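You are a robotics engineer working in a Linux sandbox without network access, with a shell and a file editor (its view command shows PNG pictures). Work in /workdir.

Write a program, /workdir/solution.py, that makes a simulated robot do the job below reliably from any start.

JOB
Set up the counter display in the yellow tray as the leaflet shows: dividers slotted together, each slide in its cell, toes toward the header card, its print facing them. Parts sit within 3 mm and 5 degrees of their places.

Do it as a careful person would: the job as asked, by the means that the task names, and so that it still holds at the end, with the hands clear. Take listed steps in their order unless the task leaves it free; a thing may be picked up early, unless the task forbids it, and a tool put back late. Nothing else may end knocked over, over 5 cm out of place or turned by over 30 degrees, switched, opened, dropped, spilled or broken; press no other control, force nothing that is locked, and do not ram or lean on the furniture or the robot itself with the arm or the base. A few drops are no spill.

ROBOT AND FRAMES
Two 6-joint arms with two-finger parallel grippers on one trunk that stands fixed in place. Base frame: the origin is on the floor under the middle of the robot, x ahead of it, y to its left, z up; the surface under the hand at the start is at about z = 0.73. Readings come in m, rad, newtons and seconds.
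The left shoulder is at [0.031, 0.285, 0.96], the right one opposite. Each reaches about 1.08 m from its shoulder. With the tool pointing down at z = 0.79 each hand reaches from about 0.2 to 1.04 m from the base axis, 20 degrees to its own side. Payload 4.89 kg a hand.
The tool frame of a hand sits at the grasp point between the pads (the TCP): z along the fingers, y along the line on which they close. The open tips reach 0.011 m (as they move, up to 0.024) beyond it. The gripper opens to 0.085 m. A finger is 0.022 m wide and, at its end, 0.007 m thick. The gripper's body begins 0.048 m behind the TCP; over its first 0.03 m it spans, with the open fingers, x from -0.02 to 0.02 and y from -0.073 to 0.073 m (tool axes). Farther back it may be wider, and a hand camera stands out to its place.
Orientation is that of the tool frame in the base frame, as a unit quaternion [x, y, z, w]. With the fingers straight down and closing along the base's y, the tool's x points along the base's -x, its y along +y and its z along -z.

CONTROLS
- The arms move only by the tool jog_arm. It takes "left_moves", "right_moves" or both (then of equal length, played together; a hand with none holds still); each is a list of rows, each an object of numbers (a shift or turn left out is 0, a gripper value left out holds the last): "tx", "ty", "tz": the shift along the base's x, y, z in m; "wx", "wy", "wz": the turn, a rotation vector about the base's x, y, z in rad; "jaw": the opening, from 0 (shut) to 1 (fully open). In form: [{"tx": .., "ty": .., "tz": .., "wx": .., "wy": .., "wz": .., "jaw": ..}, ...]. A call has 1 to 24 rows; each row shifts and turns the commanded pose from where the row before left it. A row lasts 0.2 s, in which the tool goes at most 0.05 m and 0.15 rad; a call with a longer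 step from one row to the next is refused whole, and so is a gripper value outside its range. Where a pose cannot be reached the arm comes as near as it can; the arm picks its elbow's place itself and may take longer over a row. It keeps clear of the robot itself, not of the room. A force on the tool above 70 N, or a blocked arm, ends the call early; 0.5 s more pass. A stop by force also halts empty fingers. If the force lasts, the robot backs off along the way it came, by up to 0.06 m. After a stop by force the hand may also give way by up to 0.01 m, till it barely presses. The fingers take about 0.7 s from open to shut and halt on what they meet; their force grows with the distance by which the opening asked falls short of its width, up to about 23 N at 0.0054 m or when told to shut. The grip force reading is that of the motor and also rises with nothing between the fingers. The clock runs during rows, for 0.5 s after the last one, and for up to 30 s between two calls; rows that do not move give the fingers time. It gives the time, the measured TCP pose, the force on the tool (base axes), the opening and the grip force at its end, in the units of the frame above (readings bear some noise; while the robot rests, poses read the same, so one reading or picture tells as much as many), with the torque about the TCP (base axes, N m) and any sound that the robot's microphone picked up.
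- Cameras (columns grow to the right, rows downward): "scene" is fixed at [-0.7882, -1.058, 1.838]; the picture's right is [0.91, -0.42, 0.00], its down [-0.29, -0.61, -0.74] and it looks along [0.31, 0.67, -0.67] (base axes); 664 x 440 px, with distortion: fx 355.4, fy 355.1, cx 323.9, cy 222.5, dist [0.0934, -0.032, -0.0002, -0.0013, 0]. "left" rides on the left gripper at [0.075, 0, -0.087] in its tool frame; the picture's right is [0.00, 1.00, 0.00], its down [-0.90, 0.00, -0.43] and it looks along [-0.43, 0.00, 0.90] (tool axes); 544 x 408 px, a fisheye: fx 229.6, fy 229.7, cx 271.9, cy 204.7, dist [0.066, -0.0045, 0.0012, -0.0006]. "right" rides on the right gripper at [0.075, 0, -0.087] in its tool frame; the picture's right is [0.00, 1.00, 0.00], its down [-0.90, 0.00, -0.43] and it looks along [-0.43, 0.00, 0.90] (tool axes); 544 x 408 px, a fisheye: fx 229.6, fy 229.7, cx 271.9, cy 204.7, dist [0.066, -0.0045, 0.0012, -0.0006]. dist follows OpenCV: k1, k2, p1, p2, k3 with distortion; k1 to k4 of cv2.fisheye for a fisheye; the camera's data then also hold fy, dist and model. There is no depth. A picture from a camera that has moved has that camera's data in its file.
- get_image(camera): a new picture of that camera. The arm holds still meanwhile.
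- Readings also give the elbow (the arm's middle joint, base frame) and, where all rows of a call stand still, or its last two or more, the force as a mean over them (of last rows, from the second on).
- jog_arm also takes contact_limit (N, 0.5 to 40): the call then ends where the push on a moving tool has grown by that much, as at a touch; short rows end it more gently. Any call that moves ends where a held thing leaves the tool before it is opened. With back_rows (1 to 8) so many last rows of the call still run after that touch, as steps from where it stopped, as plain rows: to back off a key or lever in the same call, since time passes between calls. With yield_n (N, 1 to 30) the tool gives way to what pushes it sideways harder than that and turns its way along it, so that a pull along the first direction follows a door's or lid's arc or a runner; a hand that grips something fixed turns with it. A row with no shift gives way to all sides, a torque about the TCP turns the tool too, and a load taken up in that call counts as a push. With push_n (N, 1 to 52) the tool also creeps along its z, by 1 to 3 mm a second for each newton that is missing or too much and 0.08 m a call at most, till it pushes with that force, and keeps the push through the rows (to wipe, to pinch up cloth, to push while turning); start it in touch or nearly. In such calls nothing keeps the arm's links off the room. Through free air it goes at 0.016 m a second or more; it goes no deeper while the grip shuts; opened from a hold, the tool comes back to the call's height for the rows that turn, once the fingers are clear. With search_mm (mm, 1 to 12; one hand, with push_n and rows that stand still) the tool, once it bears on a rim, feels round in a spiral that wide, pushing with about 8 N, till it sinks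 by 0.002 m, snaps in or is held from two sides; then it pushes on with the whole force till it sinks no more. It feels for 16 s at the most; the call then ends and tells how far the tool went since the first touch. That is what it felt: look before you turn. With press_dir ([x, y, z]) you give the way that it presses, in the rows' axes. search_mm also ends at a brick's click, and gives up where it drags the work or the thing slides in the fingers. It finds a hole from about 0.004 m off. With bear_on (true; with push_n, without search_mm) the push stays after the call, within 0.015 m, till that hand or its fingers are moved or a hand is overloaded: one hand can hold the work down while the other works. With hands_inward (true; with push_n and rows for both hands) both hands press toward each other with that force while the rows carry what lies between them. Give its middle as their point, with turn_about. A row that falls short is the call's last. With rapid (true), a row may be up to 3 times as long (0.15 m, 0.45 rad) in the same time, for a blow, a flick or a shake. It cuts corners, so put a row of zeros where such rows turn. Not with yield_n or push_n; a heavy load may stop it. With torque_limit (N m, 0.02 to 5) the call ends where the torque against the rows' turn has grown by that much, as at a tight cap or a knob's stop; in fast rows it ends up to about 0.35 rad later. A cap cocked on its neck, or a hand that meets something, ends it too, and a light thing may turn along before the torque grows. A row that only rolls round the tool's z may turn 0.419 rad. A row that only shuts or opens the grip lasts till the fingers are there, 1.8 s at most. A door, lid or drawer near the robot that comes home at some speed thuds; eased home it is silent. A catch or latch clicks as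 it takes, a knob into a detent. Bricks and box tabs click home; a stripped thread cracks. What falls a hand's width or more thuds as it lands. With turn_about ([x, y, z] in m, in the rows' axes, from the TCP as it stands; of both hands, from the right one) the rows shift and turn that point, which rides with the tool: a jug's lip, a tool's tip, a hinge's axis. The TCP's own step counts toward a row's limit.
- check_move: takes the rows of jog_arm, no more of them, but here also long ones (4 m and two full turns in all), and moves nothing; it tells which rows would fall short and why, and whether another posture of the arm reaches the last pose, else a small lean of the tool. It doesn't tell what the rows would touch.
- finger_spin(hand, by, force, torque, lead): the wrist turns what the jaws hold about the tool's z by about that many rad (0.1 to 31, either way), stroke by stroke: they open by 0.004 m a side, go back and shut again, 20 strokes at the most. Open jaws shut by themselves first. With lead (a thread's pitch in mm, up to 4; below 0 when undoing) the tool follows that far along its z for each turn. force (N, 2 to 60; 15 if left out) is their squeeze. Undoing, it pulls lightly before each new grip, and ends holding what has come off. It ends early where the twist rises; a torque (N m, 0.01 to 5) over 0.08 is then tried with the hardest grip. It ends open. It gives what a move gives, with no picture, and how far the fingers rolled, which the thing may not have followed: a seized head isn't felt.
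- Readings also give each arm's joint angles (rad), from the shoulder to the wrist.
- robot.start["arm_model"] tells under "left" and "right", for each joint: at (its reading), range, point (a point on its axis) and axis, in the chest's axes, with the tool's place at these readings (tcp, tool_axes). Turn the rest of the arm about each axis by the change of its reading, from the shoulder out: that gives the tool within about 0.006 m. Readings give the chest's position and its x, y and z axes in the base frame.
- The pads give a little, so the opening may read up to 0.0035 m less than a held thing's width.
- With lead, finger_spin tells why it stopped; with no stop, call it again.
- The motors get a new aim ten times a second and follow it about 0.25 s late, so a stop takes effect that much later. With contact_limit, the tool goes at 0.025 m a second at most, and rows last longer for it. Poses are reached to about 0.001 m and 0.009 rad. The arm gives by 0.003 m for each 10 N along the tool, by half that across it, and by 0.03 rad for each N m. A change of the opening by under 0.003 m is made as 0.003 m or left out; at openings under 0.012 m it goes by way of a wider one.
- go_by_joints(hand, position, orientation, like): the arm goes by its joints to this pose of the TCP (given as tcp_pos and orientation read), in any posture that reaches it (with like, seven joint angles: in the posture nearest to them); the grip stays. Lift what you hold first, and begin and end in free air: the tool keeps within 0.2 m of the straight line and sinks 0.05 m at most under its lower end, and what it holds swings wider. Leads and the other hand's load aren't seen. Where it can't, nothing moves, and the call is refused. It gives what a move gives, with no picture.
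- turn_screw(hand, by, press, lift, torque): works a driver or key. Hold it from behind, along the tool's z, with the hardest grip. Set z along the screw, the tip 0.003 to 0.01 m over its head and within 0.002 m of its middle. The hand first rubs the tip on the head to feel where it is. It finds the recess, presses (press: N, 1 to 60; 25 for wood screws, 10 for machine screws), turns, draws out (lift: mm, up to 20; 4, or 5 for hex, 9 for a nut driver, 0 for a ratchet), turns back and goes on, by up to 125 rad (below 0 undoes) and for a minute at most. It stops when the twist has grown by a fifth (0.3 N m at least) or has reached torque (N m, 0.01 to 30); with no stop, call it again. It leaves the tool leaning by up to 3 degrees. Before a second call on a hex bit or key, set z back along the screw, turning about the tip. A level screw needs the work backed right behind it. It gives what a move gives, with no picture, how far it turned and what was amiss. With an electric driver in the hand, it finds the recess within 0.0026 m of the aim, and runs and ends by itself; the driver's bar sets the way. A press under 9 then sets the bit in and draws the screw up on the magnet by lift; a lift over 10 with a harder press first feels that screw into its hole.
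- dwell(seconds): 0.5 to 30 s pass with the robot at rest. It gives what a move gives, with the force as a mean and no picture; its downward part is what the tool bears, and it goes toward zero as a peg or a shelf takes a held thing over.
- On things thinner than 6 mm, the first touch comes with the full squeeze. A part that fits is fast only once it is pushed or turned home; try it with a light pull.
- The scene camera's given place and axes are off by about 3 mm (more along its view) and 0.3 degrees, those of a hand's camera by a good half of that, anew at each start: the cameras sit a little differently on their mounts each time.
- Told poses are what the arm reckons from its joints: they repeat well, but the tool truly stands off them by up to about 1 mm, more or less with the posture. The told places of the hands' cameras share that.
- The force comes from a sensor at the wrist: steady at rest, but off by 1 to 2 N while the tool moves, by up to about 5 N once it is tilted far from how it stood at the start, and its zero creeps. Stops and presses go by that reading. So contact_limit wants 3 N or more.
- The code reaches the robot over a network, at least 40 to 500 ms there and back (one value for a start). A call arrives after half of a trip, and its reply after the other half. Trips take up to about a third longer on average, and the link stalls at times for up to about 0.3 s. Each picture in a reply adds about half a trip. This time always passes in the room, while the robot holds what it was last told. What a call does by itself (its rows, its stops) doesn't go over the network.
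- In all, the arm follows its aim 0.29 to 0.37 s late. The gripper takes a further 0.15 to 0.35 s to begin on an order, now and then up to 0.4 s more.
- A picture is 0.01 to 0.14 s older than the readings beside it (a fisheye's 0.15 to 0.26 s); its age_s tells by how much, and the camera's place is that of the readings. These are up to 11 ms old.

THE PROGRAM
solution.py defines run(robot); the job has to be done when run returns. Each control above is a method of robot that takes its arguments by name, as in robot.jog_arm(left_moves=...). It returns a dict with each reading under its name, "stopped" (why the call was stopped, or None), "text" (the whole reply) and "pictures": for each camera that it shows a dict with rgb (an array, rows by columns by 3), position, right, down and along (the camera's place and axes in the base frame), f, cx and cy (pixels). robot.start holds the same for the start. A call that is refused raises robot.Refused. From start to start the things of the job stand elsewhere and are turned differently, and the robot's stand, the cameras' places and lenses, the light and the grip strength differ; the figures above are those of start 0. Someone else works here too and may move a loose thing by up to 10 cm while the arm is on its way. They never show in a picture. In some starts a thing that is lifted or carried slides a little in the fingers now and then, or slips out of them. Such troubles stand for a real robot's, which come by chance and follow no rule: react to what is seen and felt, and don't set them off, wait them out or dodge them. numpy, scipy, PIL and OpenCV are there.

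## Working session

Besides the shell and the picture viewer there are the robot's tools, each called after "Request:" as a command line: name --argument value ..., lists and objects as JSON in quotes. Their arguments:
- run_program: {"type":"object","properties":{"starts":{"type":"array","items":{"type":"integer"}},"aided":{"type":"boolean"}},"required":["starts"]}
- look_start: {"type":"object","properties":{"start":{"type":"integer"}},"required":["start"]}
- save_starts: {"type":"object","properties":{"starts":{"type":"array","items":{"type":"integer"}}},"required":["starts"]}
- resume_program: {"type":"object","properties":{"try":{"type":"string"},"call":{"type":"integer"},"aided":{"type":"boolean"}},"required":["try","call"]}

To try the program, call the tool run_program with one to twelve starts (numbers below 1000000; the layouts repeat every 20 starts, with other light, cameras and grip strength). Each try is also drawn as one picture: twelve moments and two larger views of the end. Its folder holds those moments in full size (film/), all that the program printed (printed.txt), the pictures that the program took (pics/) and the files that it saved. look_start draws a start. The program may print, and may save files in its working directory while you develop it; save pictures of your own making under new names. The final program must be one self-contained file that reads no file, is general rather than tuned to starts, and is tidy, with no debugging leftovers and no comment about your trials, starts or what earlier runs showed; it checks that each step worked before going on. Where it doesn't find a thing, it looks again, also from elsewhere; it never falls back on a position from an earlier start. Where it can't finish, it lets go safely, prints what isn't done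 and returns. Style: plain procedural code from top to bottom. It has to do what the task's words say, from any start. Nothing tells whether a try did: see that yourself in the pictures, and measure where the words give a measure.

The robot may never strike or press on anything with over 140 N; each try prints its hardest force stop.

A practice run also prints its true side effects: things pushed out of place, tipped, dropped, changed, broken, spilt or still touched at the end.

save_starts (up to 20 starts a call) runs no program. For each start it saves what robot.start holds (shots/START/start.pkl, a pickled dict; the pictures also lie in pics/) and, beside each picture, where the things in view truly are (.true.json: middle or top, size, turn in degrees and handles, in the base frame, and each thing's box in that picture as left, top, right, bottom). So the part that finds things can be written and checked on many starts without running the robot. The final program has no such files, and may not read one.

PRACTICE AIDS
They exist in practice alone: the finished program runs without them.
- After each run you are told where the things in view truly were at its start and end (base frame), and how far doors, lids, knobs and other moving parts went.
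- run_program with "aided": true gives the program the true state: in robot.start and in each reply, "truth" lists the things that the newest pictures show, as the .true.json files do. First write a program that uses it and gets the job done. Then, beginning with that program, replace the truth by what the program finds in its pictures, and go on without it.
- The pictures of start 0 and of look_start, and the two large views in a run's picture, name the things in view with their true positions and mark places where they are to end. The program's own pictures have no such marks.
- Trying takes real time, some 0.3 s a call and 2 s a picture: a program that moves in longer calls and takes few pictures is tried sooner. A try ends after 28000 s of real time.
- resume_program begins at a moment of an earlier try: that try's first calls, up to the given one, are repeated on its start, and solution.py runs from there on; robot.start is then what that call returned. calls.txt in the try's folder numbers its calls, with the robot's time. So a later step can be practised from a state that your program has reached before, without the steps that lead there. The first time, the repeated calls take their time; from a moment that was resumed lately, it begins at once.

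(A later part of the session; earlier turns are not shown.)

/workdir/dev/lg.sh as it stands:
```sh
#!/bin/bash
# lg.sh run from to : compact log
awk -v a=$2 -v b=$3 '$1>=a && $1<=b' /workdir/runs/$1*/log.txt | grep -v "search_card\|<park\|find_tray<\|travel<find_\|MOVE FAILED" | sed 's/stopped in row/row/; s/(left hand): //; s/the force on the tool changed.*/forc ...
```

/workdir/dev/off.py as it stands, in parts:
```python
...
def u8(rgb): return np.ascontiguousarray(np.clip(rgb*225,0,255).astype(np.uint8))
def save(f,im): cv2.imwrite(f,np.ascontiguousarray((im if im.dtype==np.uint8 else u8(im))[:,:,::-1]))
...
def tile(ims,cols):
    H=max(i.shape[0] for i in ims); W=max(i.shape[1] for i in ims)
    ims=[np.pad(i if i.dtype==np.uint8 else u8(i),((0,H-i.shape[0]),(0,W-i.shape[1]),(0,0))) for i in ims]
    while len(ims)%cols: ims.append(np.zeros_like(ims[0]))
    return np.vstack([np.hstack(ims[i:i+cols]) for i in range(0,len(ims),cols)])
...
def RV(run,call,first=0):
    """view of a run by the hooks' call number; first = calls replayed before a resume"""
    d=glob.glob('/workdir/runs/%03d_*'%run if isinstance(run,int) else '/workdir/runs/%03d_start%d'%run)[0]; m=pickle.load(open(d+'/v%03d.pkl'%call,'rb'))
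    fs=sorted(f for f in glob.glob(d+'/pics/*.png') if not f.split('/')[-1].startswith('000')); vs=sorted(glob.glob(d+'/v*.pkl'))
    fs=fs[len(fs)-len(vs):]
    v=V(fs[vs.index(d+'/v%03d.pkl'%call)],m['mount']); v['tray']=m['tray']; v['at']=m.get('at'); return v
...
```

```bash
cd /workdir; cat src/g_cards.py
```

```text
# ---------------------------------------------------------------- taking the cards

def find_stand(w):
    park(w, "right")
    for x, y, yaw in ((0.03, 0.2, 90), (-0.1, 0.3, 0), (0.1, 0.25, 90), (0.05, 0.35, 90), (-0.1, 0.42, 0)):
        view = look_from(w, "left", camera_over(w.tray, (x, y, 0.33), yaw, -5))
        stand = search_stand(view, w.slots)
        if stand is not None:
            w.stand = stand
            return view
    raise Trouble("the card stand was not found")


def see_stand(w, view):
    stand, share = fit_pose([view], w.stand, stand_model(w.slots), flat(0.004, 1.5))
    if share < 0.55:
        raise Trouble("the card stand is not where it was")
    w.stand = stand


def header_grip(places):
    """The most upright grip on the header card with which the left arm reaches these places well, or None."""
    grips = [tool((-along, 0, HEADER_HIGH - 0.003), lean=lean)
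             for along, lean in ((0, 0), (0, 15), (0, 30), (0.04, 30))]
    spare = [min(slack("left", shifted(place @ grip, 0.06 * Z)) for place in places) for grip in grips]
    return grips[np.argmax(np.minimum(spare, 2 * SPARE))] if max(spare) > SPARE else None


def top_grip(kind, place):
    """The tool's pose in a card's frame for setting it into this place."""
    if kind != "header":
        return tool((0 if kind == "cross" else -0.022, 0, DIVIDER_HIGH + 0.005))
    grip = header_grip([place])
    if grip is None:
        raise Trouble("the header card's slot is out of reach")
    return grip


def take_from_stand(w, kind, place):
    view = find_stand(w)
    forward = inverse(w.stand) @ facing(w.stand)
    slot, grip, opening = HEADER_SLOT, top_grip(kind, place), 0.016
    if kind == "header":
        grip, opening = header_grip([w.stand @ in_stand(slot) @ forward, place @ forward]), 0.035
        if grip is None:
            raise Trouble("the header card is out of reach")
    elif kind == "cross":
        slot = max(w.slots, key=lambda slot: notch_depth(view, w.stand @ in_stand(slot)))
    else:
        slot = w.slots[0]
    if slot == STAND_SLOTS[-1]:
        grip = tool((0.008 - LENGTH[kind] / 2, 0, DIVIDER_HIGH + 0.008), lean=28)

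    def target(lift):
        return shifted(w.stand @ in_stand(slot) @ forward @ grip, lift * Z)

    travel(w, "left", within_reach("left", raised(target(0.05), TABLE + 0.19)), opening=opening)
    see_stand(w, look(w, "left"))
    move(w, "left", target(0.04), pace=0.025)
    see_stand(w, look(w, "left"))
    move(w, "left", target(0.03), pace=0.01)
    if feel(w, "left", target(0)) > 0.004:
        raise Trouble("the fingers met something above the card")
    grasp(w, "left", 0, (0, 2 * CARD))
    w.card, w.hand, w.grip = kind, "left", forward @ grip
    w.slots = [other for other in w.slots if other != slot]
    lift_card(w)


def lift_card(w):
    """Raises the card until it is clear of the tray, and of the header card if that stands in its way."""
    corners = [(side * LENGTH[w.card] / 2, 0, z) for side in (1, -1) for z in (0, HIGH[w.card])]
    lowest = placed(w.at["left"] @ inverse(w.grip), corners)[:, 2].min()
    clear = TABLE + (0.16 if w.card != "header" and w.stand[0, 0] < 0 else 0.068)
    move(w, "left", shifted(w.at["left"], max(0.03, clear - lowest) * Z), pace=0.012)


def held(w, card):
    """The tool pose that brings the held card to this pose."""
    if not w.holds[w.hand]:
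        raise Trouble("the card slipped out of the fingers")
    return card @ w.grip


def watch_from(w, spot, yaw):
    """Brings the right camera to where it sees a card over this spot, looking along this yaw of the tray."""
    post = pose((*spot[:2], TABLE), yaw_of(facing(w.tray)) + yaw) @ camera_at((-0.28, 0, 0.22), lean=38)
    travel(w, "right", post, opening=JAW_SPAN)


def watch_place(w, place):
    spot = (w.tray @ place)[:3, 3]
    if w.card == "long":
        watch_from(w, spot, 100)
    elif spot[0] < w.tray[0, 3] - 0.1:
        watch_from(w, spot, 125)
    else:
        watch_from(w, spot, np.degrees(np.arccos(min(1, (spot[0] - 0.29) / 0.28))))


def see_card(w):
    """Finds how the card lies in the left fingers. Gives the tray's pose in the same picture."""
    view = look(w, "right")
    tray, share = fit_tray(view, w.tray)
    if share < 0.3:
        raise Trouble("the tray is not where it was")
    fingers, model = tray @ inverse(w.tray) @ w.at["left"], card_model(w.card)

    def fitted(slip, pivot):
        def card_at(values):
            return fingers @ pose(values[:3] + slip * X, pitch=values[3] + pivot) @ inverse(w.grip)

        card = card_at(fit(lambda values: [(view, card_at(values), model)], [0.005, 0.0003, 0.005, 4], (8, 4, 2, 2)))
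        return card, agreement(view, card, model)

    card, share = fitted(0, 0)
    if share < 0.75:
        card, share = best_of(fitted(slip, pivot) for slip in (-0.012, 0, 0.012) for pivot in range(-24, 25, 6))
    if share < 0.55:
        raise Trouble("the card was not seen in the fingers")
    w.grip = inverse(right_way_up([view], w.card, card)) @ fingers
    return tray


# ---------------------------------------------------------------- picking up a fallen card

def other_cards(w):
    """The kinds and poses of the cards that stand in the tray or in the stand."""
    cards = [(kind, w.tray @ place) for kind, place in w.cards]
    cards += [("long", w.stand @ in_stand(slot)) for slot in w.slots]
    return cards + [("header", w.stand @ in_stand(HEADER_SLOT))] * (w.card != "header")


def find_fallen_card(w):
    near = pose((*w.spot[:2, 3], TABLE), yaw_of(w.spot))
    yaw = (yaw_of(near) + 135) % 180 - 45
    others = [card for _, card in other_cards(w)]
    for posts in (((-0.2, 0.24, 15), (-0.08, 0.3, -5), (0.04, 0.3, -20)),
                  ((-0.14, 0.22, 10), (-0.02, 0.26, -15), (0.12, 0.3, -35))):
        views = [look_from(w, "left", pose(near[:3, 3], yaw) @ camera_at((x, 0, z), lean=lean)) for x, z, lean in posts]
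        card = search_card(views, w.card, near, others)
        if card is not None:
            return card
    raise Trouble("the fallen card was not found")


def obstacles(w):
    """Boxes round all that stands near a fallen card; each is a frame, half its length and width, and its top."""
    boxes = [(w.tray, (2, 2, 0)), (w.tray, (TRAY_X, TRAY_Y, 0.047 if w.done else FLOOR)),
             (w.stand, (0.11, STAND_Y, STAND_BASE))]
    for side in (1, -1):
        boxes += [(w.tray @ pose(side * 0.148 * X), (0.0055, TRAY_Y, BACK_RIM if side > 0 else RIM)),
                  (w.tray @ pose(side * 0.136 * Y), (TRAY_X, 0.0035, RIM)),
                  (w.stand @ pose(side * 0.095 * X), (0.01, STAND_Y, STAND_RAIL))]
    return boxes + [(card, (LENGTH[kind] / 2, HIGH[kind] / 12, HIGH[kind])) for kind, card in other_cards(w)]


def crowding(boxes, target, opening):
    """How far a hand comes within 4 mm of these boxes, on its way to this pose and there."""
    half = opening / 2
    profile = [(0.011, half, 0.021), (0.011, half + 0.007, 0.021), (0.011, half + 0.014, 0.009),
               (0.011, half + 0.014, -0.016), (0.014, half + 0.031, -0.024), (0.02, 0.066, -0.07), (0.04, 0.066, -0.1)]
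    profile = np.concatenate([np.linspace(a, b, 6) for a, b in zip(profile, profile[1:])])
    points = np.concatenate([profile * (x, y, 1) for x in (-1, 0, 1) for y in (-1, 1)]
                            + [CAMERA + 0.022 * np.array(list(product((-1, 0, 1), repeat=3)))])
    points = placed(target, np.concatenate([points, points - 0.02 * Z, points - 0.04 * Z]))
    total = 0
    for frame, size in boxes:
        x, y, z = placed(inverse(frame), points).T
        total += max(0, 0.004 - (np.stack([np.abs(x), np.abs(y), z], -1) - size).max(axis=1).min())
    return total


def card_grips(kind):
    """Ways to take a card, by its faces or across its edges. Each is the tool's pose in the card's frame
    before and after the fingers have turned the card square to them, the opening, and how much it is disliked."""
    end = LENGTH[kind] / 2 - 0.018
    spots = [*product((-0.1, -0.033, 0.033, 0.1), (-28, 0, 28)), (-end, 28), (-end, 0), (end, 0), (end, -28)]
    for (along, lean), yaw, side in product(spots, (0, 180), (1, -1)):
        middle = pose((along, 0, HIGH[kind] / 2))
        hand = pose(pitch=-lean) @ tool((0, 0, 0), yaw)
        dislike = 100 * abs(along) + abs(lean) / 4
        rim = middle @ pose(roll=90 - 90 * side) @ pose((HIGH[kind] / 2 - 0.01) * Z)
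        for askew in range(-45, 46, 15):
            before, after = (rim @ pose(roll=roll) @ hand @ pose(-0.014 * Z) for roll in (askew, 0))
            yield before, after, 0.018 + abs(askew) * 0.0003, dislike + abs(askew) + 10 * (side < 0)
        if kind != "header":
            pinch = middle @ pose(roll=90 * side) @ hand @ pose(-0.021 * Z)
            yield pinch, pinch, DIVIDER_HIGH + 0.011, dislike + 20


def take_fallen_card(w, card):
    """Takes a card, however it lies, with the best grip that has not failed on it yet."""
    boxes, choices = obstacles(w), []
    for before, after, opening, dislike in card_grips(w.card):
        target = card @ before
        if (tilt_of(target) > 118 and abs(heading(target)) < 140 and slack("left", shifted(target, 0.1 * Z)) > SPARE
                and not any(np.all(np.less(gap(target, missed), (0.015, 10))) for missed in w.missed)):
            cost = dislike + (180 - tilt_of(target)) / 2 + 8000 * crowding(boxes, target, opening)
            choices.append((cost, target, after, opening))
    if not choices:
        raise Trouble("the card lies so that it cannot be taken")
    _, target, grip, opening = min(choices, key=lambda choice: choice[0])
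    across_edges = opening > DIVIDER_HIGH
    w.hand, w.grip, w.spot = "left", grip, card
    w.missed.append(target)
    ready = target @ pose(-0.035 * Z)
    travel(w, "left", within_reach("left", raised(ready, TABLE + 0.19)), opening=opening)
    move(w, "left", ready, pace=0.005, contact_limit=4)
    if feel(w, "left", target @ pose(0.004 * across_edges * Z), 3, 0.002) > 0.006:
        raise Trouble("the fingers met something beside the card")
    grasp(w, "left", 0, (DIVIDER_HIGH - 0.005, DIVIDER_HIGH + 0.003) if across_edges else (0, opening - 0.004))
    taken = w.at["left"]
    move(w, "left", shifted(taken, 0.02 * Z), pace=0.004)
    if gap(card, w.tray)[0] < TRAY_Y and fit_tray(look(w, "left"), w.tray)[1] < 0.33:
        feel(w, "left", taken)
        let_go(w, "left", opening)
        raise Trouble("the card is wedged in the tray")
    lift_card(w)
    w.missed = []


def retake_card(w, place):
    """Takes up the card that has left the fingers, unless it has fallen home."""
    card, top = find_fallen_card(w), pose(DIVIDER_HIGH * Z)
    if w.card != "header" and tilt_of(card) < 22:       # it stands in a slot, so it is upright under its upper edge
        card = card @ top @ pose(roll=-np.degrees(np.arcsin(card[2, 1]))) @ inverse(top)
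    if tilt_of(card) < 5 and gap(card, w.tray @ place)[0] < 0.012:
        park(w, "left")
        watch_place(w, place)
        view = look(w, "right")
        if seated(view, w.card, fit_tray(view, w.tray)[0] @ place):
            return
        park(w, "right")
    take_fallen_card(w, card)


def presenting(w, middle, yaw):
    """The left tool's pose, from above and with this heading, that holds the card level with its middle here."""
    grip = pose(-HIGH[w.card] / 2 * Z) @ w.grip
    level = pose(roll=-np.degrees(np.arctan2(grip[1, 2], -grip[2, 2]))) @ grip
    return pose(middle, yaw - heading(level)) @ level


def pass_to_right(w):
    """The right hand takes the card by its near end, with the fingers along it."""
    half, middle = LENGTH[w.card] / 2, pose(HIGH[w.card] / 2 * Z)
    over_tray = w.tray[:3, 3] + (0.068 + HIGH[w.card] / 2) * Z
    move(w, "left", shifted(w.at["left"], (over_tray - (w.spot @ middle)[:3, 3]) * (1, 1, 0)), pace=0.03)
    move(w, "left", presenting(w, over_tray, yaw_of(facing(w.tray))), pace=0.02)
    watch_from(w, over_tray, 100)
    see_card(w)
    park(w, "right")
    centre, yaw = placed(PASSING, half * X), yaw_of(PASSING)
    turn = 0 if presenting(w, (0, 0, 0), 0)[0, 3] > -0.04 else -180
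    route = [presenting(w, centre, swing) for swing in np.linspace(0, yaw + turn, 5)]
    move(w, "left", *route, PASSING @ pose(roll=20) @ inverse(PASSING) @ route[-1], pace=0.03)
    card = w.spot @ middle
    end = card @ pose(yaw=0 if card[:3, 0] @ PASSING[:3, 0] > 0 else 180) @ tool((0.002 - half, 0, 0), lean=90)
    move(w, "right", PASSING @ tool(-0.06 * X, lean=90), end @ pose(-0.06 * Z), opening=0.03)
    if not w.holds["left"] or feel(w, "right", end) > 0.004:
        raise Trouble("the right fingers missed the card's end")
    grasp(w, "right", 0, (0, 2 * CARD))
    w.hand, w.grip = "right", inverse(w.spot) @ w.at["right"]
    set_jaws(w, "left", w.width["left"] + 0.026)
    move(w, "left", w.at["left"] @ pose(-0.07 * Z), pace=0.02)


def pass_to_left(w, place):
    """The right hand rolls the card upright, and the left one takes it by its upper edge."""
    backward = w.grip[0, 3] > 0
    card = PASSING @ pose((LENGTH[w.card] / 2, 0, -HIGH[w.card] / 2), 180 * backward)
    move(w, "right", held(w, card), pace=0.02)
    grip = pose(yaw=180 * (backward and w.card != "header")) @ top_grip(w.card, place)
    travel(w, "left", shifted(w.spot @ grip, 0.05 * Z), max(w.at["left"][2, 3], TABLE + 0.4), opening=0.03)
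    if not w.holds["right"] or feel(w, "left", w.spot @ grip) > 0.004:
        raise Trouble("the left fingers missed the card")
    grasp(w, "left", 0, (0, 2 * CARD))
    w.hand, w.grip = "left", grip
    set_jaws(w, "right", 0.03)
    move(w, "right", w.at["right"] @ pose(-0.07 * Z), pace=0.02)
    park(w, "right")


# ---------------------------------------------------------------- setting the cards

def holding(w, place):
    return held(w, w.tray @ place)


def move_card(w, *places, **options):
    move(w, "left", *[holding(w, place) for place in places], **options)


def line_up(w, place):
    """Brings the held card to a place, and corrects it until both its ends are true."""
    ends = np.outer((0.14, -0.14), X)
    for _ in range(4):
        move_card(w, place, pace=0.005, contact_limit=5)
        if np.abs(placed(w.at["left"] @ inverse(w.grip), ends) - placed(w.tray @ place, ends))[:, :2].max() < 0.0005:
            break


def ease_down(w, depth, way):
    """Lowers the held card by this depth. Where it catches, it is worked to and fro along this way."""
    start = w.at["left"]
    for aside in (0, 0, 0.0015, -0.0015, 0.003, -0.003):
        if aside:
            move(w, "left", shifted(w.at["left"], 0.001 * Z + way * (aside - way @ (w.at["left"] - start)[:3, 3])))
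        if feel(w, "left", shifted(w.at["left"], (start[2, 3] - depth - w.at["left"][2, 3]) * Z), 4, 0.002) < 0.002:
            return
        if not w.holds["left"]:
            break
    raise Trouble("the card did not enter its slot")


def lower_cross(w, place):
    """Enters the slot at the lower end of the tilted card, then swings the other end into its own."""
    def end_at(along, lift, pitch):
        half = LENGTH["cross"] / 2
        return place @ pose((half + along, 0, lift), pitch=pitch) @ pose(-half * X)

    line_up(w, end_at(-0.0015, 0.042, 4))
    ease_down(w, 0.018, w.tray[:3, 0])
    move_card(w, end_at(0.0005, 0.024, 4), end_at(0.0015, 0.024, 0), pace=0.002)
    ease_down(w, 0.013, w.tray[:3, 0])


def lower_long(w, place):
    """Enters the slots with the card a little toward the back, where there is room, then slides it to the front."""
    line_up(w, shifted(place, (0.0015, 0, 0.042)))
    ease_down(w, 0.021, w.tray[:3, 1])
    move(w, "left", shifted(w.at["left"], -0.003 * w.tray[:3, 0]), pace=0.0005)
    ease_down(w, 0.01, w.tray[:3, 0])


def lower_header(w, place):
    """Lays the card's foot against the high back wall, which guides it into the slot."""
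    line_up(w, shifted(place, (-0.006, 0, 0.042)))
    move(w, "left", shifted(w.at["left"], 0.0085 * w.tray[:3, 0]), pace=0.002)
    ease_down(w, 0.016, w.tray[:3, 1])
    if feel(w, "left", holding(w, shifted(place, (0.0005, 0, 0.002))), 5) > 0.004:
        raise Trouble("the header card stuck on its way down")


def as_held(w, place):
    """The place, turned half round for a divider if that suits the left hand; None if the grip is unfit for it."""
    places = [place] if w.card == "header" else [place, place @ pose(yaw=180)]
    place = min(places, key=lambda way: abs(wrapped(heading(holding(w, way)) + 45)))
    target = holding(w, shifted(place, 0.058 * Z))
    return place if w.hand == "left" and tilt_of(target) > 140 and slack("left", target) > 0 else None


def insert_card(w, place):
    """Sets the held card into its place while the right camera watches, and checks that it is home."""
    above = shifted(place, (-0.007, 0, 0.058) if w.card == "header" else (0, 0, 0.052))
    move(w, "left", shifted(w.at["left"], (w.tray - w.spot)[:3, 3] * (1, 1, 0)), pace=0.03)
    move_card(w, pose((0, 0, FLOOR + 0.064), yaw_of(place)), shifted(above, 0.006 * Z), pace=0.03)
    see_tray(w, look(w, "left"))
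    watch_place(w, place)
    tray = see_card(w)
    if as_held(w, place) is None:
        raise Trouble("the card is held askew")
    move_card(w, above, pace=0.01)
    {"cross": lower_cross, "long": lower_long, "header": lower_header}[w.card](w, place)
    let_go(w, "left", 0.03 if w.card == "header" else 0.014, 0.05)
    view = look(w, "right")
    if not seated(view, w.card, (tray if w.card == "header" else fit_tray(view, tray)[0]) @ place):
        raise Trouble("the card is not seated")


def set_card(w, kind, place):
    if w.card is None:
        take_from_stand(w, kind, w.tray @ place)
    elif not w.holds[w.hand]:
        retake_card(w, place)
    if w.holds[w.hand]:
        if as_held(w, place) is None:
            if w.hand == "left":
                pass_to_right(w)
            pass_to_left(w, w.tray @ place)
        if as_held(w, place) is None:
            raise Trouble("the card's place is out of reach")
        insert_card(w, as_held(w, place))
    w.cards.append((kind, place))
    w.card = None
    park(w, "right")
```

```bash
cd /workdir; cat src/c_cards.py; cat dev/cardbench.py; cat > /tmp/a.py <<'E'
exec(open('/workdir/dev/off.py').read())
ims=[u8(RV((23,312),c)['rgb']) for c in (119,121,123)]+[u8(RV((23,314),c)['rgb']) for c in (218,220)]+[u8(RV((23,306),123)['rgb'])]
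save('/tmp/z.png',tile(ims,3))
E
python3 /tmp/a.py; dev/lg.sh 023_start306 112 140 170
```

```text
# ---------------------------------------------------------------- the cards and their stand

def top_model(half, y=0.0, z=DIVIDER_HIGH):
    """The white upper edge of a divider."""
    return np.concatenate([edge((-half, y + side * CARD / 2, z), (half, y + side * CARD / 2, z), -side * Y, WHITE)
                           for side in (1, -1)])


def print_model():
    """The border of the blue field in the header card's print; its lower edge is a wave."""
    y, half, top = -CARD / 2, 0.129, 0.1307
    wave = [(x, y, 0.0524 + 0.0054 * np.cos((x - 0.0222) / 0.0137)) for x in np.linspace(-0.125, 0.125, 51)]
    edges = [edge(a, b, -Z, YELLOW) for a, b in zip(wave, wave[1:])]
    edges += [edge((side * half, y, 0.06), (side * half, y, top - 0.003), side * X, BROWN, 0.003) for side in (1, -1)]
    return np.concatenate([*edges, edge((0.004 - half, y, top), (half - 0.004, y, top), Z, BROWN)])


def card_model(kind):
    """The outline that a card and its slots, or its print, show to a camera."""
    half, high = LENGTH[kind] / 2, HIGH[kind]

    def outline(view, frame):
        camera = placed(inverse(frame), view["pose"][:3, 3])
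        if kind == "header" and camera[1] < -0.04:
            return print_model()
        near = np.sign(camera[1]) * CARD / 2
        edges = []
        for z, out in ((0, -1), (high, 1)):
            y = -near if (camera[2] - z) * out > 0 else near
            edges.append(edge((0.004 - half, y, z), (half - 0.004, y, z), -out * Z, ANY))
        for end in (half, -half):
            y = -near if (camera[0] - end) * end > 0 else near
            edges.append(edge((end, y, 0.003), (end, y, high - 0.003), -X * np.sign(end), ANY, 0.003))
        low, top = NOTCH_Z[kind] - 0.0055, NOTCH_Z[kind] + 0.0055
        for slot in NOTCHES[kind]:
            for side in (1, -1):
                x = slot + side * SLOT / 2
                y = -near if (camera[0] - x) * side < 0 else near
                edges.append(edge((x, y, low), (x, y, top), -side * X, YELLOW, 0.002))
        return np.concatenate(edges)

    return outline


def stand_model(slots):
    """The stand with dividers in these slots."""
    tops = [top_model(0.1, y, STAND_BASE + DIVIDER_HIGH) for y in slots]

    def outline(view, frame):
        x, y, z = placed(inverse(frame), view["pose"][:3, 3])
        low = 0 if y < -STAND_Y else STAND_BASE
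        edges = [edge((-0.08, -STAND_Y, low), (0.08, -STAND_Y, low), Y, BROWN, 0.004)]
        for side in (1, -1):
            out, high = max(STAND_END, key=lambda corner: (corner[0] - side * x) / (z - corner[1]))
            edges += [edge((side * out, slot + 0.01, high), (side * out, slot + 0.028, high), -side * X, BROWN, 0.003)
                      for slot in STAND_SLOTS]
        return np.concatenate(edges + tops)

    return outline


def print_colour(rgb):
    """Where a picture has the dark blue of the header card's print."""
    hue, saturation = hue_and_saturation(rgb)
    return (hue > 205) & (hue < 245) & (saturation > 0.3) & (rgb[..., 1] < 0.5)


def shows_print(view, header):
    """Whether the print of the header card is seen at this place."""
    rgb, clear, _ = plan_view(view, header @ pose((0, 0, 0.09), roll=90), 0.12, 0.025, 0.002)
    in_front = placed(inverse(header), view["pose"][:3, 3])[1] < 0
    return in_front and np.sum(print_colour(rgb) & clear) > 0.3 * max(clear.sum(), 600)


def in_stand(slot):
    return pose((0, slot, STAND_BASE))


def search_stand(view, slots):
    """The pose of the stand, with the header card and with dividers in these slots, or None."""
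    cell, size = 0.004, 81
    below = view["pose"][:2, 3] + 0.2 * view["pose"][:2, 2]
    rgb, clear, points = plan_view(view, pose((*below, TABLE + STAND_BASE + DIVIDER_HIGH)), 0.4, 0.4, cell)
    hue, saturation = hue_and_saturation(plan_view(view, pose((*below, TABLE + STAND_RAIL)), 0.4, 0.4, cell)[0])
    brown = np.float32((hue > 15) & (hue < 42) & (saturation > 0.25) & (saturation < 0.7) & clear)
    ridge = cv2.morphologyEx(rgb[..., 2], cv2.MORPH_TOPHAT, np.ones((5, 5), np.uint8))
    ridge = cv2.GaussianBlur(np.clip(ridge / 0.2, 0, 1) * cv2.dilate(brown, np.ones((7, 7), np.uint8)), (0, 0), 0.8)
    x, y = (np.indices((size, size)) - size // 2) * cell
    guesses = []
    for yaw in range(0, 180, 4):
        along, across, _ = np.moveaxis(placed(pose(yaw=-yaw), np.dstack([x, y, 0 * x])), -1, 0)
        inside = (np.abs(along) < STAND_X) & (np.abs(across) < 0.085)
        around = (np.abs(along) < 0.13) & (np.abs(across) < 0.11) & ~inside
        filled = cv2.filter2D(brown, -1, np.float32(inside / inside.sum() - 0.5 * around / around.sum()))
        for turn in (1, -1):
            lines = (np.abs(along) < 0.09) & (np.abs(turn * across[..., None] - slots) < cell * 0.7).any(axis=-1)
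            score = filled + cv2.filter2D(ridge, -1, np.float32(lines / max(lines.sum(), 1)))
            best = np.unravel_index(np.argmax(score), score.shape)
            guesses.append((score[best], yaw + 90 - 90 * turn, *points[best][:2]))
    starts = [pose((x, y, TABLE), yaw) @ pose(slip * Y) for _, yaw, x, y in sorted(guesses)
              for slip in (0, 0.015, -0.038, 0.038)]
    starts = [start for start in starts if shows_print(view, start @ in_stand(HEADER_SLOT))][-40:]
    frame, share = best_of(fit_pose([view], start, stand_model(slots), flat(0.015, 4), (10, 6, 3, 2))
                           for start in starts)
    return frame if share > 0.65 else None


def notch_depth(view, card):
    """How much darker a divider's upper edge is where the three-slot one has its outer slots."""
    spots = np.array([[(side * CELL_Y + x, 0, DIVIDER_HIGH) for x in (-0.018, -0.001, 0.001, 0.018)]
                      for side in (1, -1)])
    white = sample(view["rgb"], project(view, placed(card, spots)))[..., 2]
    return np.mean(white[:, [0, 3]]) - np.mean(white[:, [1, 2]])


def seated(view, kind, place):
    """Whether a card is seen standing at this place, at its full depth."""
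    if kind == "header":
        card, share = fit_pose([view], place, card_model(kind), [0.002, 0, 0.005, 1, 2, 0])
        return share > 0.6 and np.abs(card - place)[:3, 3].max() < 0.003 and abs(card[2, 0]) < 0.02
    far = -np.sign(placed(inverse(place), view["pose"][:3, 3])[1]) * CARD / 2
    lifts = np.arange(-20, 21) * 0.0005
    for side in (1, -1):
        spots = [[(side * x, far, DIVIDER_HIGH + lift) for x in np.linspace(0.02, 0.11, 30)] for lift in lifts]
        rgb = sample(view["rgb"], project(view, placed(place, spots)))
        yellow = np.median(rgb @ YELLOW / (rgb @ LIGHT + 0.01), axis=1)
        rise = yellow[8:] - yellow[:-8]
        if rise.max() < 0.15 or not -0.002 < lifts[4 + np.argmax(rise)] < 0.004:
            return False
    return True


def upside_evidence(view, kind, card):
    """How clearly a picture shows the card's slots, or its print, where this pose has them."""
    toward = placed(inverse(card), view["pose"][:3, 3]) - HIGH[kind] / 2 * Z
    square_on = toward[1] / np.linalg.norm(toward)
    if kind == "header":
        rgb = plan_view(view, card @ pose(HIGH[kind] / 2 * Z, roll=90), 0.12, 0.06, 0.002)[0]
        return square_on * (0.15 - print_colour(rgb).mean())
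    x, z = np.meshgrid(np.arange(-10, 11) * 0.001, NOTCH_Z[kind] + np.arange(-4, 5) * 0.001)
    depths = []
    for notch in NOTCHES[kind]:
        spots = np.dstack([notch + x, 0 * x + np.sign(square_on) * CARD / 2, z])
        row = sample(view["rgb"], project(view, placed(card, spots))).mean(axis=0)
        depths.append(np.linalg.norm(row[7:-7] - (row[1:8] + row[13:-1]) / 2, axis=1).max())
    return abs(square_on) * np.mean(depths)


def right_way_up(views, kind, card):
    """The card's pose, turned over about its length if the pictures say so. In doubt its upper edge is the top."""
    return max((card, card @ pose(HIGH[kind] * Z, roll=180)),
               key=lambda way: 0.02 * way[2, 2] + np.mean([upside_evidence(view, kind, way) for view in views]))


def card_masks(view, kind):
    """How near each pixel is to an edge, and whether it has a colour of this card's faces."""
    smooth = np.uint8(np.clip(200 * cv2.GaussianBlur(view["rgb"], (0, 0), 0.8), 0, 255))
    distance = cv2.distanceTransform(255 - cv2.Canny(smooth, 18, 36), cv2.DIST_L2, 3)
    hue, saturation = hue_and_saturation(view["rgb"])
    warm = (hue > 22) & (hue < 44)
    face = (saturation < 0.2) | warm & (saturation < 0.45)
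    if kind == "header":
        face = print_colour(view["rgb"]) | warm & (saturation > 0.2) & (saturation < 0.62)
    return np.float32(np.dstack([np.exp(-distance ** 2 / 4), face]) * view["clear"][..., None])


def search_card(views, kind, near, others):
    """The pose of a fallen card that lies, however rolled, roughly along the x of a frame on the table; or None.
    Straight lines that all pictures show are tried as one of its long edges. The other cards are passed over."""
    masks = [card_masks(view, kind) for view in views]

    def shown(points):
        return np.mean([sample(mask, project(view, points)) for view, mask in zip(views, masks)], axis=0)

    def edge_points(x):
        y, z = np.meshgrid(np.arange(-0.22, 0.22, 0.001), np.arange(0, 0.16, 0.001))
        points = placed(near, np.dstack([0 * y + x, y, z]))
        score = cv2.GaussianBlur(shown(points)[..., 0], (0, 0), 0.8)
        peak = score == cv2.dilate(score, np.ones((7, 5), np.uint8))
        return points[peak][np.argsort(-score[peak])[:90]]

    ends = [np.concatenate([edge_points(side * x) for x in (0.05, 0.09)]) for side in (-1, 1)]
    starts, stops = np.repeat(ends[0], len(ends[1]), axis=0), np.tile(ends[1], (len(ends[0]), 1))
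    ways = (stops - starts) / np.linalg.norm(stops - starts, axis=1, keepdims=True)
    middles = starts + ways * np.sum((near[:3, 3] - starts) * ways, axis=1, keepdims=True)
    middles, ways = middles[ways @ near[:3, 0] > 0.8], ways[ways @ near[:3, 0] > 0.8]
    lines = middles[:, None] + np.linspace(-0.11, 0.11, 15)[:, None] * ways[:, None]
    score = shown(lines)[..., 0].mean(axis=1)
    guesses = []
    for _ in range(60):
        best = np.argmax(score)
        score[np.abs(lines - lines[best]).max(axis=(1, 2)) < 0.005] = 0
        yaw, pitch = np.degrees([np.arctan2(ways[best, 1], ways[best, 0]), -np.arcsin(ways[best, 2])])
        frames = [pose(middles[best], yaw, pitch, roll) for roll in np.arange(0, 360, 0.1 / HIGH[kind])]
        spots = [(x, 0, part * HIGH[kind]) for part in (0, 1, 0.3, 0.7) for x in np.linspace(-0.24, 0.24, 81)]
        seen = shown(np.array([placed(frame, spots) for frame in frames])).reshape(len(frames), 4, 81, 2)
        along = seen[:, :2, :, 0].sum(axis=1) + (seen[:, 2:, :, 1] - seen[:, 2:, :, 0] / 2).sum(axis=1)
        total = cv2.blur(along, (int(LENGTH[kind] / 0.006) | 1, 1), borderType=cv2.BORDER_CONSTANT)
        roll, x = np.unravel_index(np.argmax(total), total.shape)
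        guesses.append((total[roll, x], frames[roll] @ pose(spots[x])))

    def borrowed(card):
        """How many of a card's long edges are those of other cards."""
        rims = placed(card, [[(x, 0, z) for x in (-0.1, 0.1)] for z in (0, HIGH[kind])])
        local = [placed(inverse(other), rims) for other in others]
        return np.sum(np.any([np.abs(rim[..., 1]).max(axis=1) < 0.006 for rim in local], axis=0))

    guesses = [card for _, card in sorted(guesses, key=lambda guess: -guess[0]) if borrowed(card) < 2]
    spread = [0.01, 0.003, 0.003, 6, 1, 1]
    fits = [fit_pose(views, right_way_up(views, kind, card), card_model(kind), spread, (8, 4, 3, 2))
            for card in guesses[:8]]
    card, share = best_of((card, share - 0.2 * borrowed(card) ** 2) for card, share in fits)
    return right_way_up(views, kind, card) if share > 0.55 else None
exec(open('/workdir/dev/off.py').read())
import sys, time
from multiprocessing import Pool
if len(sys.argv)>1: exec(open(sys.argv[1]).read())
CASES=[(17,(39,41,43),'cross',(785,94,-15),(818.4,167.4,733.6)),(17,(56,58,60),'cross',(818,167,-14),(815.8,153,732.1)),
 (17,(81,83,85),'cross',(650,141,-135),(634.4,153.2,773.2)),(17,(143,145,147),'long',(739,-14,-16),(748.5,8.2,771.1)),
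 (17,(204,206,208),'long',(739,-15,-16),(740.5,-10.4,770.6)),(17,(273,275,277),'long',(737,52,-2.5),(738,52,751)),
 (18,(59,61,63),'cross',(696,152,-88),(696,152,751)),(18,(65,67,69),'cross',(696,152,-88),(696,152,751)),
 (16,(15,17,19,21),'long',(672,-68,13),(671,-68,763)),(16,(33,35,37,39),'long',None,None),(16,(51,53,55,57),'long',None,None),(16,(69,71,73,75),'header',None,None)]
def one(c):
    run,calls,kind,near,true,seed=c
    V_=[RV(run,k) for k in calls]; tray=V_[0]['tray']
    if near is None:
        import re
        L=[l for l in open(glob.glob('/workdir/runs/016*/log.txt')[0]) if ' set_jaws' in l and int(l.split()[0])<calls[0]][-1]
        x,y,z,h=map(float,re.search(r'\[(\S+) (\S+) (\S+)\] h(\S+)',L).groups()); near=(x,y,h)
        if calls[0]==51: near=(x+140*np.cos(np.radians(h)),y+140*np.sin(np.radians(h)),h)
    others=[]
    if run==17 and calls[0]>100 or run==16: others.append(tray@pose((CROSS_X,0,FLOOR),90))
    if run==17 and calls[0]>200: others.append(tray@pose((CROSS_X,-CELL_Y,FLOOR)))
    if run==17 and calls[0]>270: others.append(tray@pose((CROSS_X,0,FLOOR)))
    st={17:pose((0.8635,0.28,TABLE),-15.3),16:pose((0.8106,0.2168,TABLE),13.4),18:pose((.853,.429,TABLE),1)}[run]
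    n={39:[0,1,3,4],56:[0,1,3,4],81:[0,1,3,4],143:[1,3,4],204:[3,4],273:[4],59:[0,1,3,4],65:[0,1,3,4],15:[1,3,4],33:[3,4],51:[4],69:[]}[calls[0]]
    others+=[st@in_stand((*STAND_SLOTS,HEADER_SLOT)[k]) for k in n]
    near=np.array(near)+np.random.default_rng(seed).normal(size=3)*(12,12,4)*(seed>0); t=time.time(); card=search_card(V_,kind,pose((near[0]/1000,near[1]/1000,TABLE),near[2]),others)
    return '%s %s %s -> %s sh %.2f  true %s (%.1fs)'%(run,calls[0],kind,None if card is None else ps(card@pose(HIGH[kind]/2*Z)),0 if card is None else np.mean([agreement(v,card,card_model(kind)) for v in V_]),true,time.time()-t)
with Pool(2) as p: print('\n'.join(p.map(one,[c+(k,) for c in CASES for k in range(3)])))
112  277 find_stand: LOOK left 
112  277 find_stand: found [760.7 362.2 730.0] y-7.6
113  286 travel: l [626.4 418.2 920.2] h-7.4 F[-0.6, -0.1, -0.4] w15.6 g0.0 
114  286 take_from_stand: LOOK left 
114  286 see_stand: fit [761.2 362.1 730.0] y-7.7 sh1.00
115  288 take_from_stand: l [627.5 418.4 819.6] h-7.9 F[-0.6, 0.9, 0.6] w15.6 g0.1 
116  288 take_from_stand: LOOK left 
116  288 see_stand: fit [761.1 361.6 730.0] y-7.7 sh0.97
117  290 take_from_stand: l [627.5 418.4 810.5] h-8.0 F[-0.3, 0.8, 1.0] w15.6 g0.0 
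118  293 feel: l [627.3 418.3 780.0] h-7.4 F[0.0, 1.4, 0.1] w15.6 g0.0 
119  295 grasp: l [627.3 418.4 780.0] h-7.4 F[0.1, 0.8, -0.3] w2.9 g36.8 
120  297 lift_card: l [627.4 418.5 840.2] h-7.4 F[0.1, 1.2, -0.7] w2.9 g37.1 
121  301 insert_card: l [606.7 56.8 840.4] h-7.3 F[-0.3, 1.4, -0.8] w3.1 g36.5 
122  304 insert_card: l [598.1 93.8 833.5] h4.4 F[-0.2, 0.3, 0.4] w2.9 g36.8 
123  304 insert_card: LOOK left display[0.691, -0.055, 0.756] y-110 t0 three-s[0.689, -0.055, 0.751] y-110 t0 one-slo[0.737, 0.105, 0.797] y5 t4 one-slo[0.688, -0.055, 0.
123  304 see_tray: tray [744.3 42.8 730.0] y1.8 sh0.14
123  304 PRINT Trying again: the tray is not where it was.
128  323 insert_card: l [587.1 -56.0 999.5] h0.1 F[-0.1, -0.2, -0.3] w2.9 g37.0 
129  326 insert_card: l [582.1 57.8 834.7] h-20.1 F[-0.1, 0.7, 0.0] w2.9 g37.0 
130  326 insert_card: LOOK left one-slo[0.713, 0.009, 0.799] y-20 t4
130  326 see_tray: tray [689.4 -55.8 730.0] y-20.5 sh0.92
131  331 travel: r [680.2 -157.1 927.9] h79.7 F[0.0, -0.4, 0.7] w85.2 g0.1 
132  331 see_card: LOOK right 
132  331 see_card: tray [691.3 -55.0 730.0] y-20.5 sh0.50
132  331 see_card: WAYUP kept True 0.568 0.027
132  331 insert_card: GRIP [-142.2 0.0 42.3] y180.0 p33.1 r180.0 intray [-2.4 69.7 50.0] y0.4 p5.1 r0.2
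133  334 insert_card: l [577.7 57.7 827.5] h-20.8 F[-0.6, 1.5, -0.2] w2.9 g36.8 
134  336 line_up: l [579.5 56.6 818.4] h-20.2 F[-0.8, 0.7, -0.9] w2.9 g37.1 
135  337 line_up: l [579.0 56.9 818.5] h-20.6 F[-0.6, 0.7, -0.8] w2.9 g36.3 
136  341 feel: l [579.4 56.9 798.0] h-20.5 F[-0.5, 1.0, -0.3] w2.9 g36.3 
137  343 lower_long: l [576.3 58.4 798.3] h-20.6 F[-0.1, 0.9, 0.7] w2.9 g36.8 
138  346 feel: l [576.6 58.4 787.9] h-20.6 F[-0.5, 0.9, 0.2] w2.9 g36.7 
139  348 set_jaws: l [576.6 58.4 787.9] h-20.6 F[-0.9, 1.1, 0.0] w13.9 g0.0 
140  349 let_go: l [576.0 57.7 837.9] h-20.6 F[-1.6, 1.0, -1.3] w13.9 g0.1 
```

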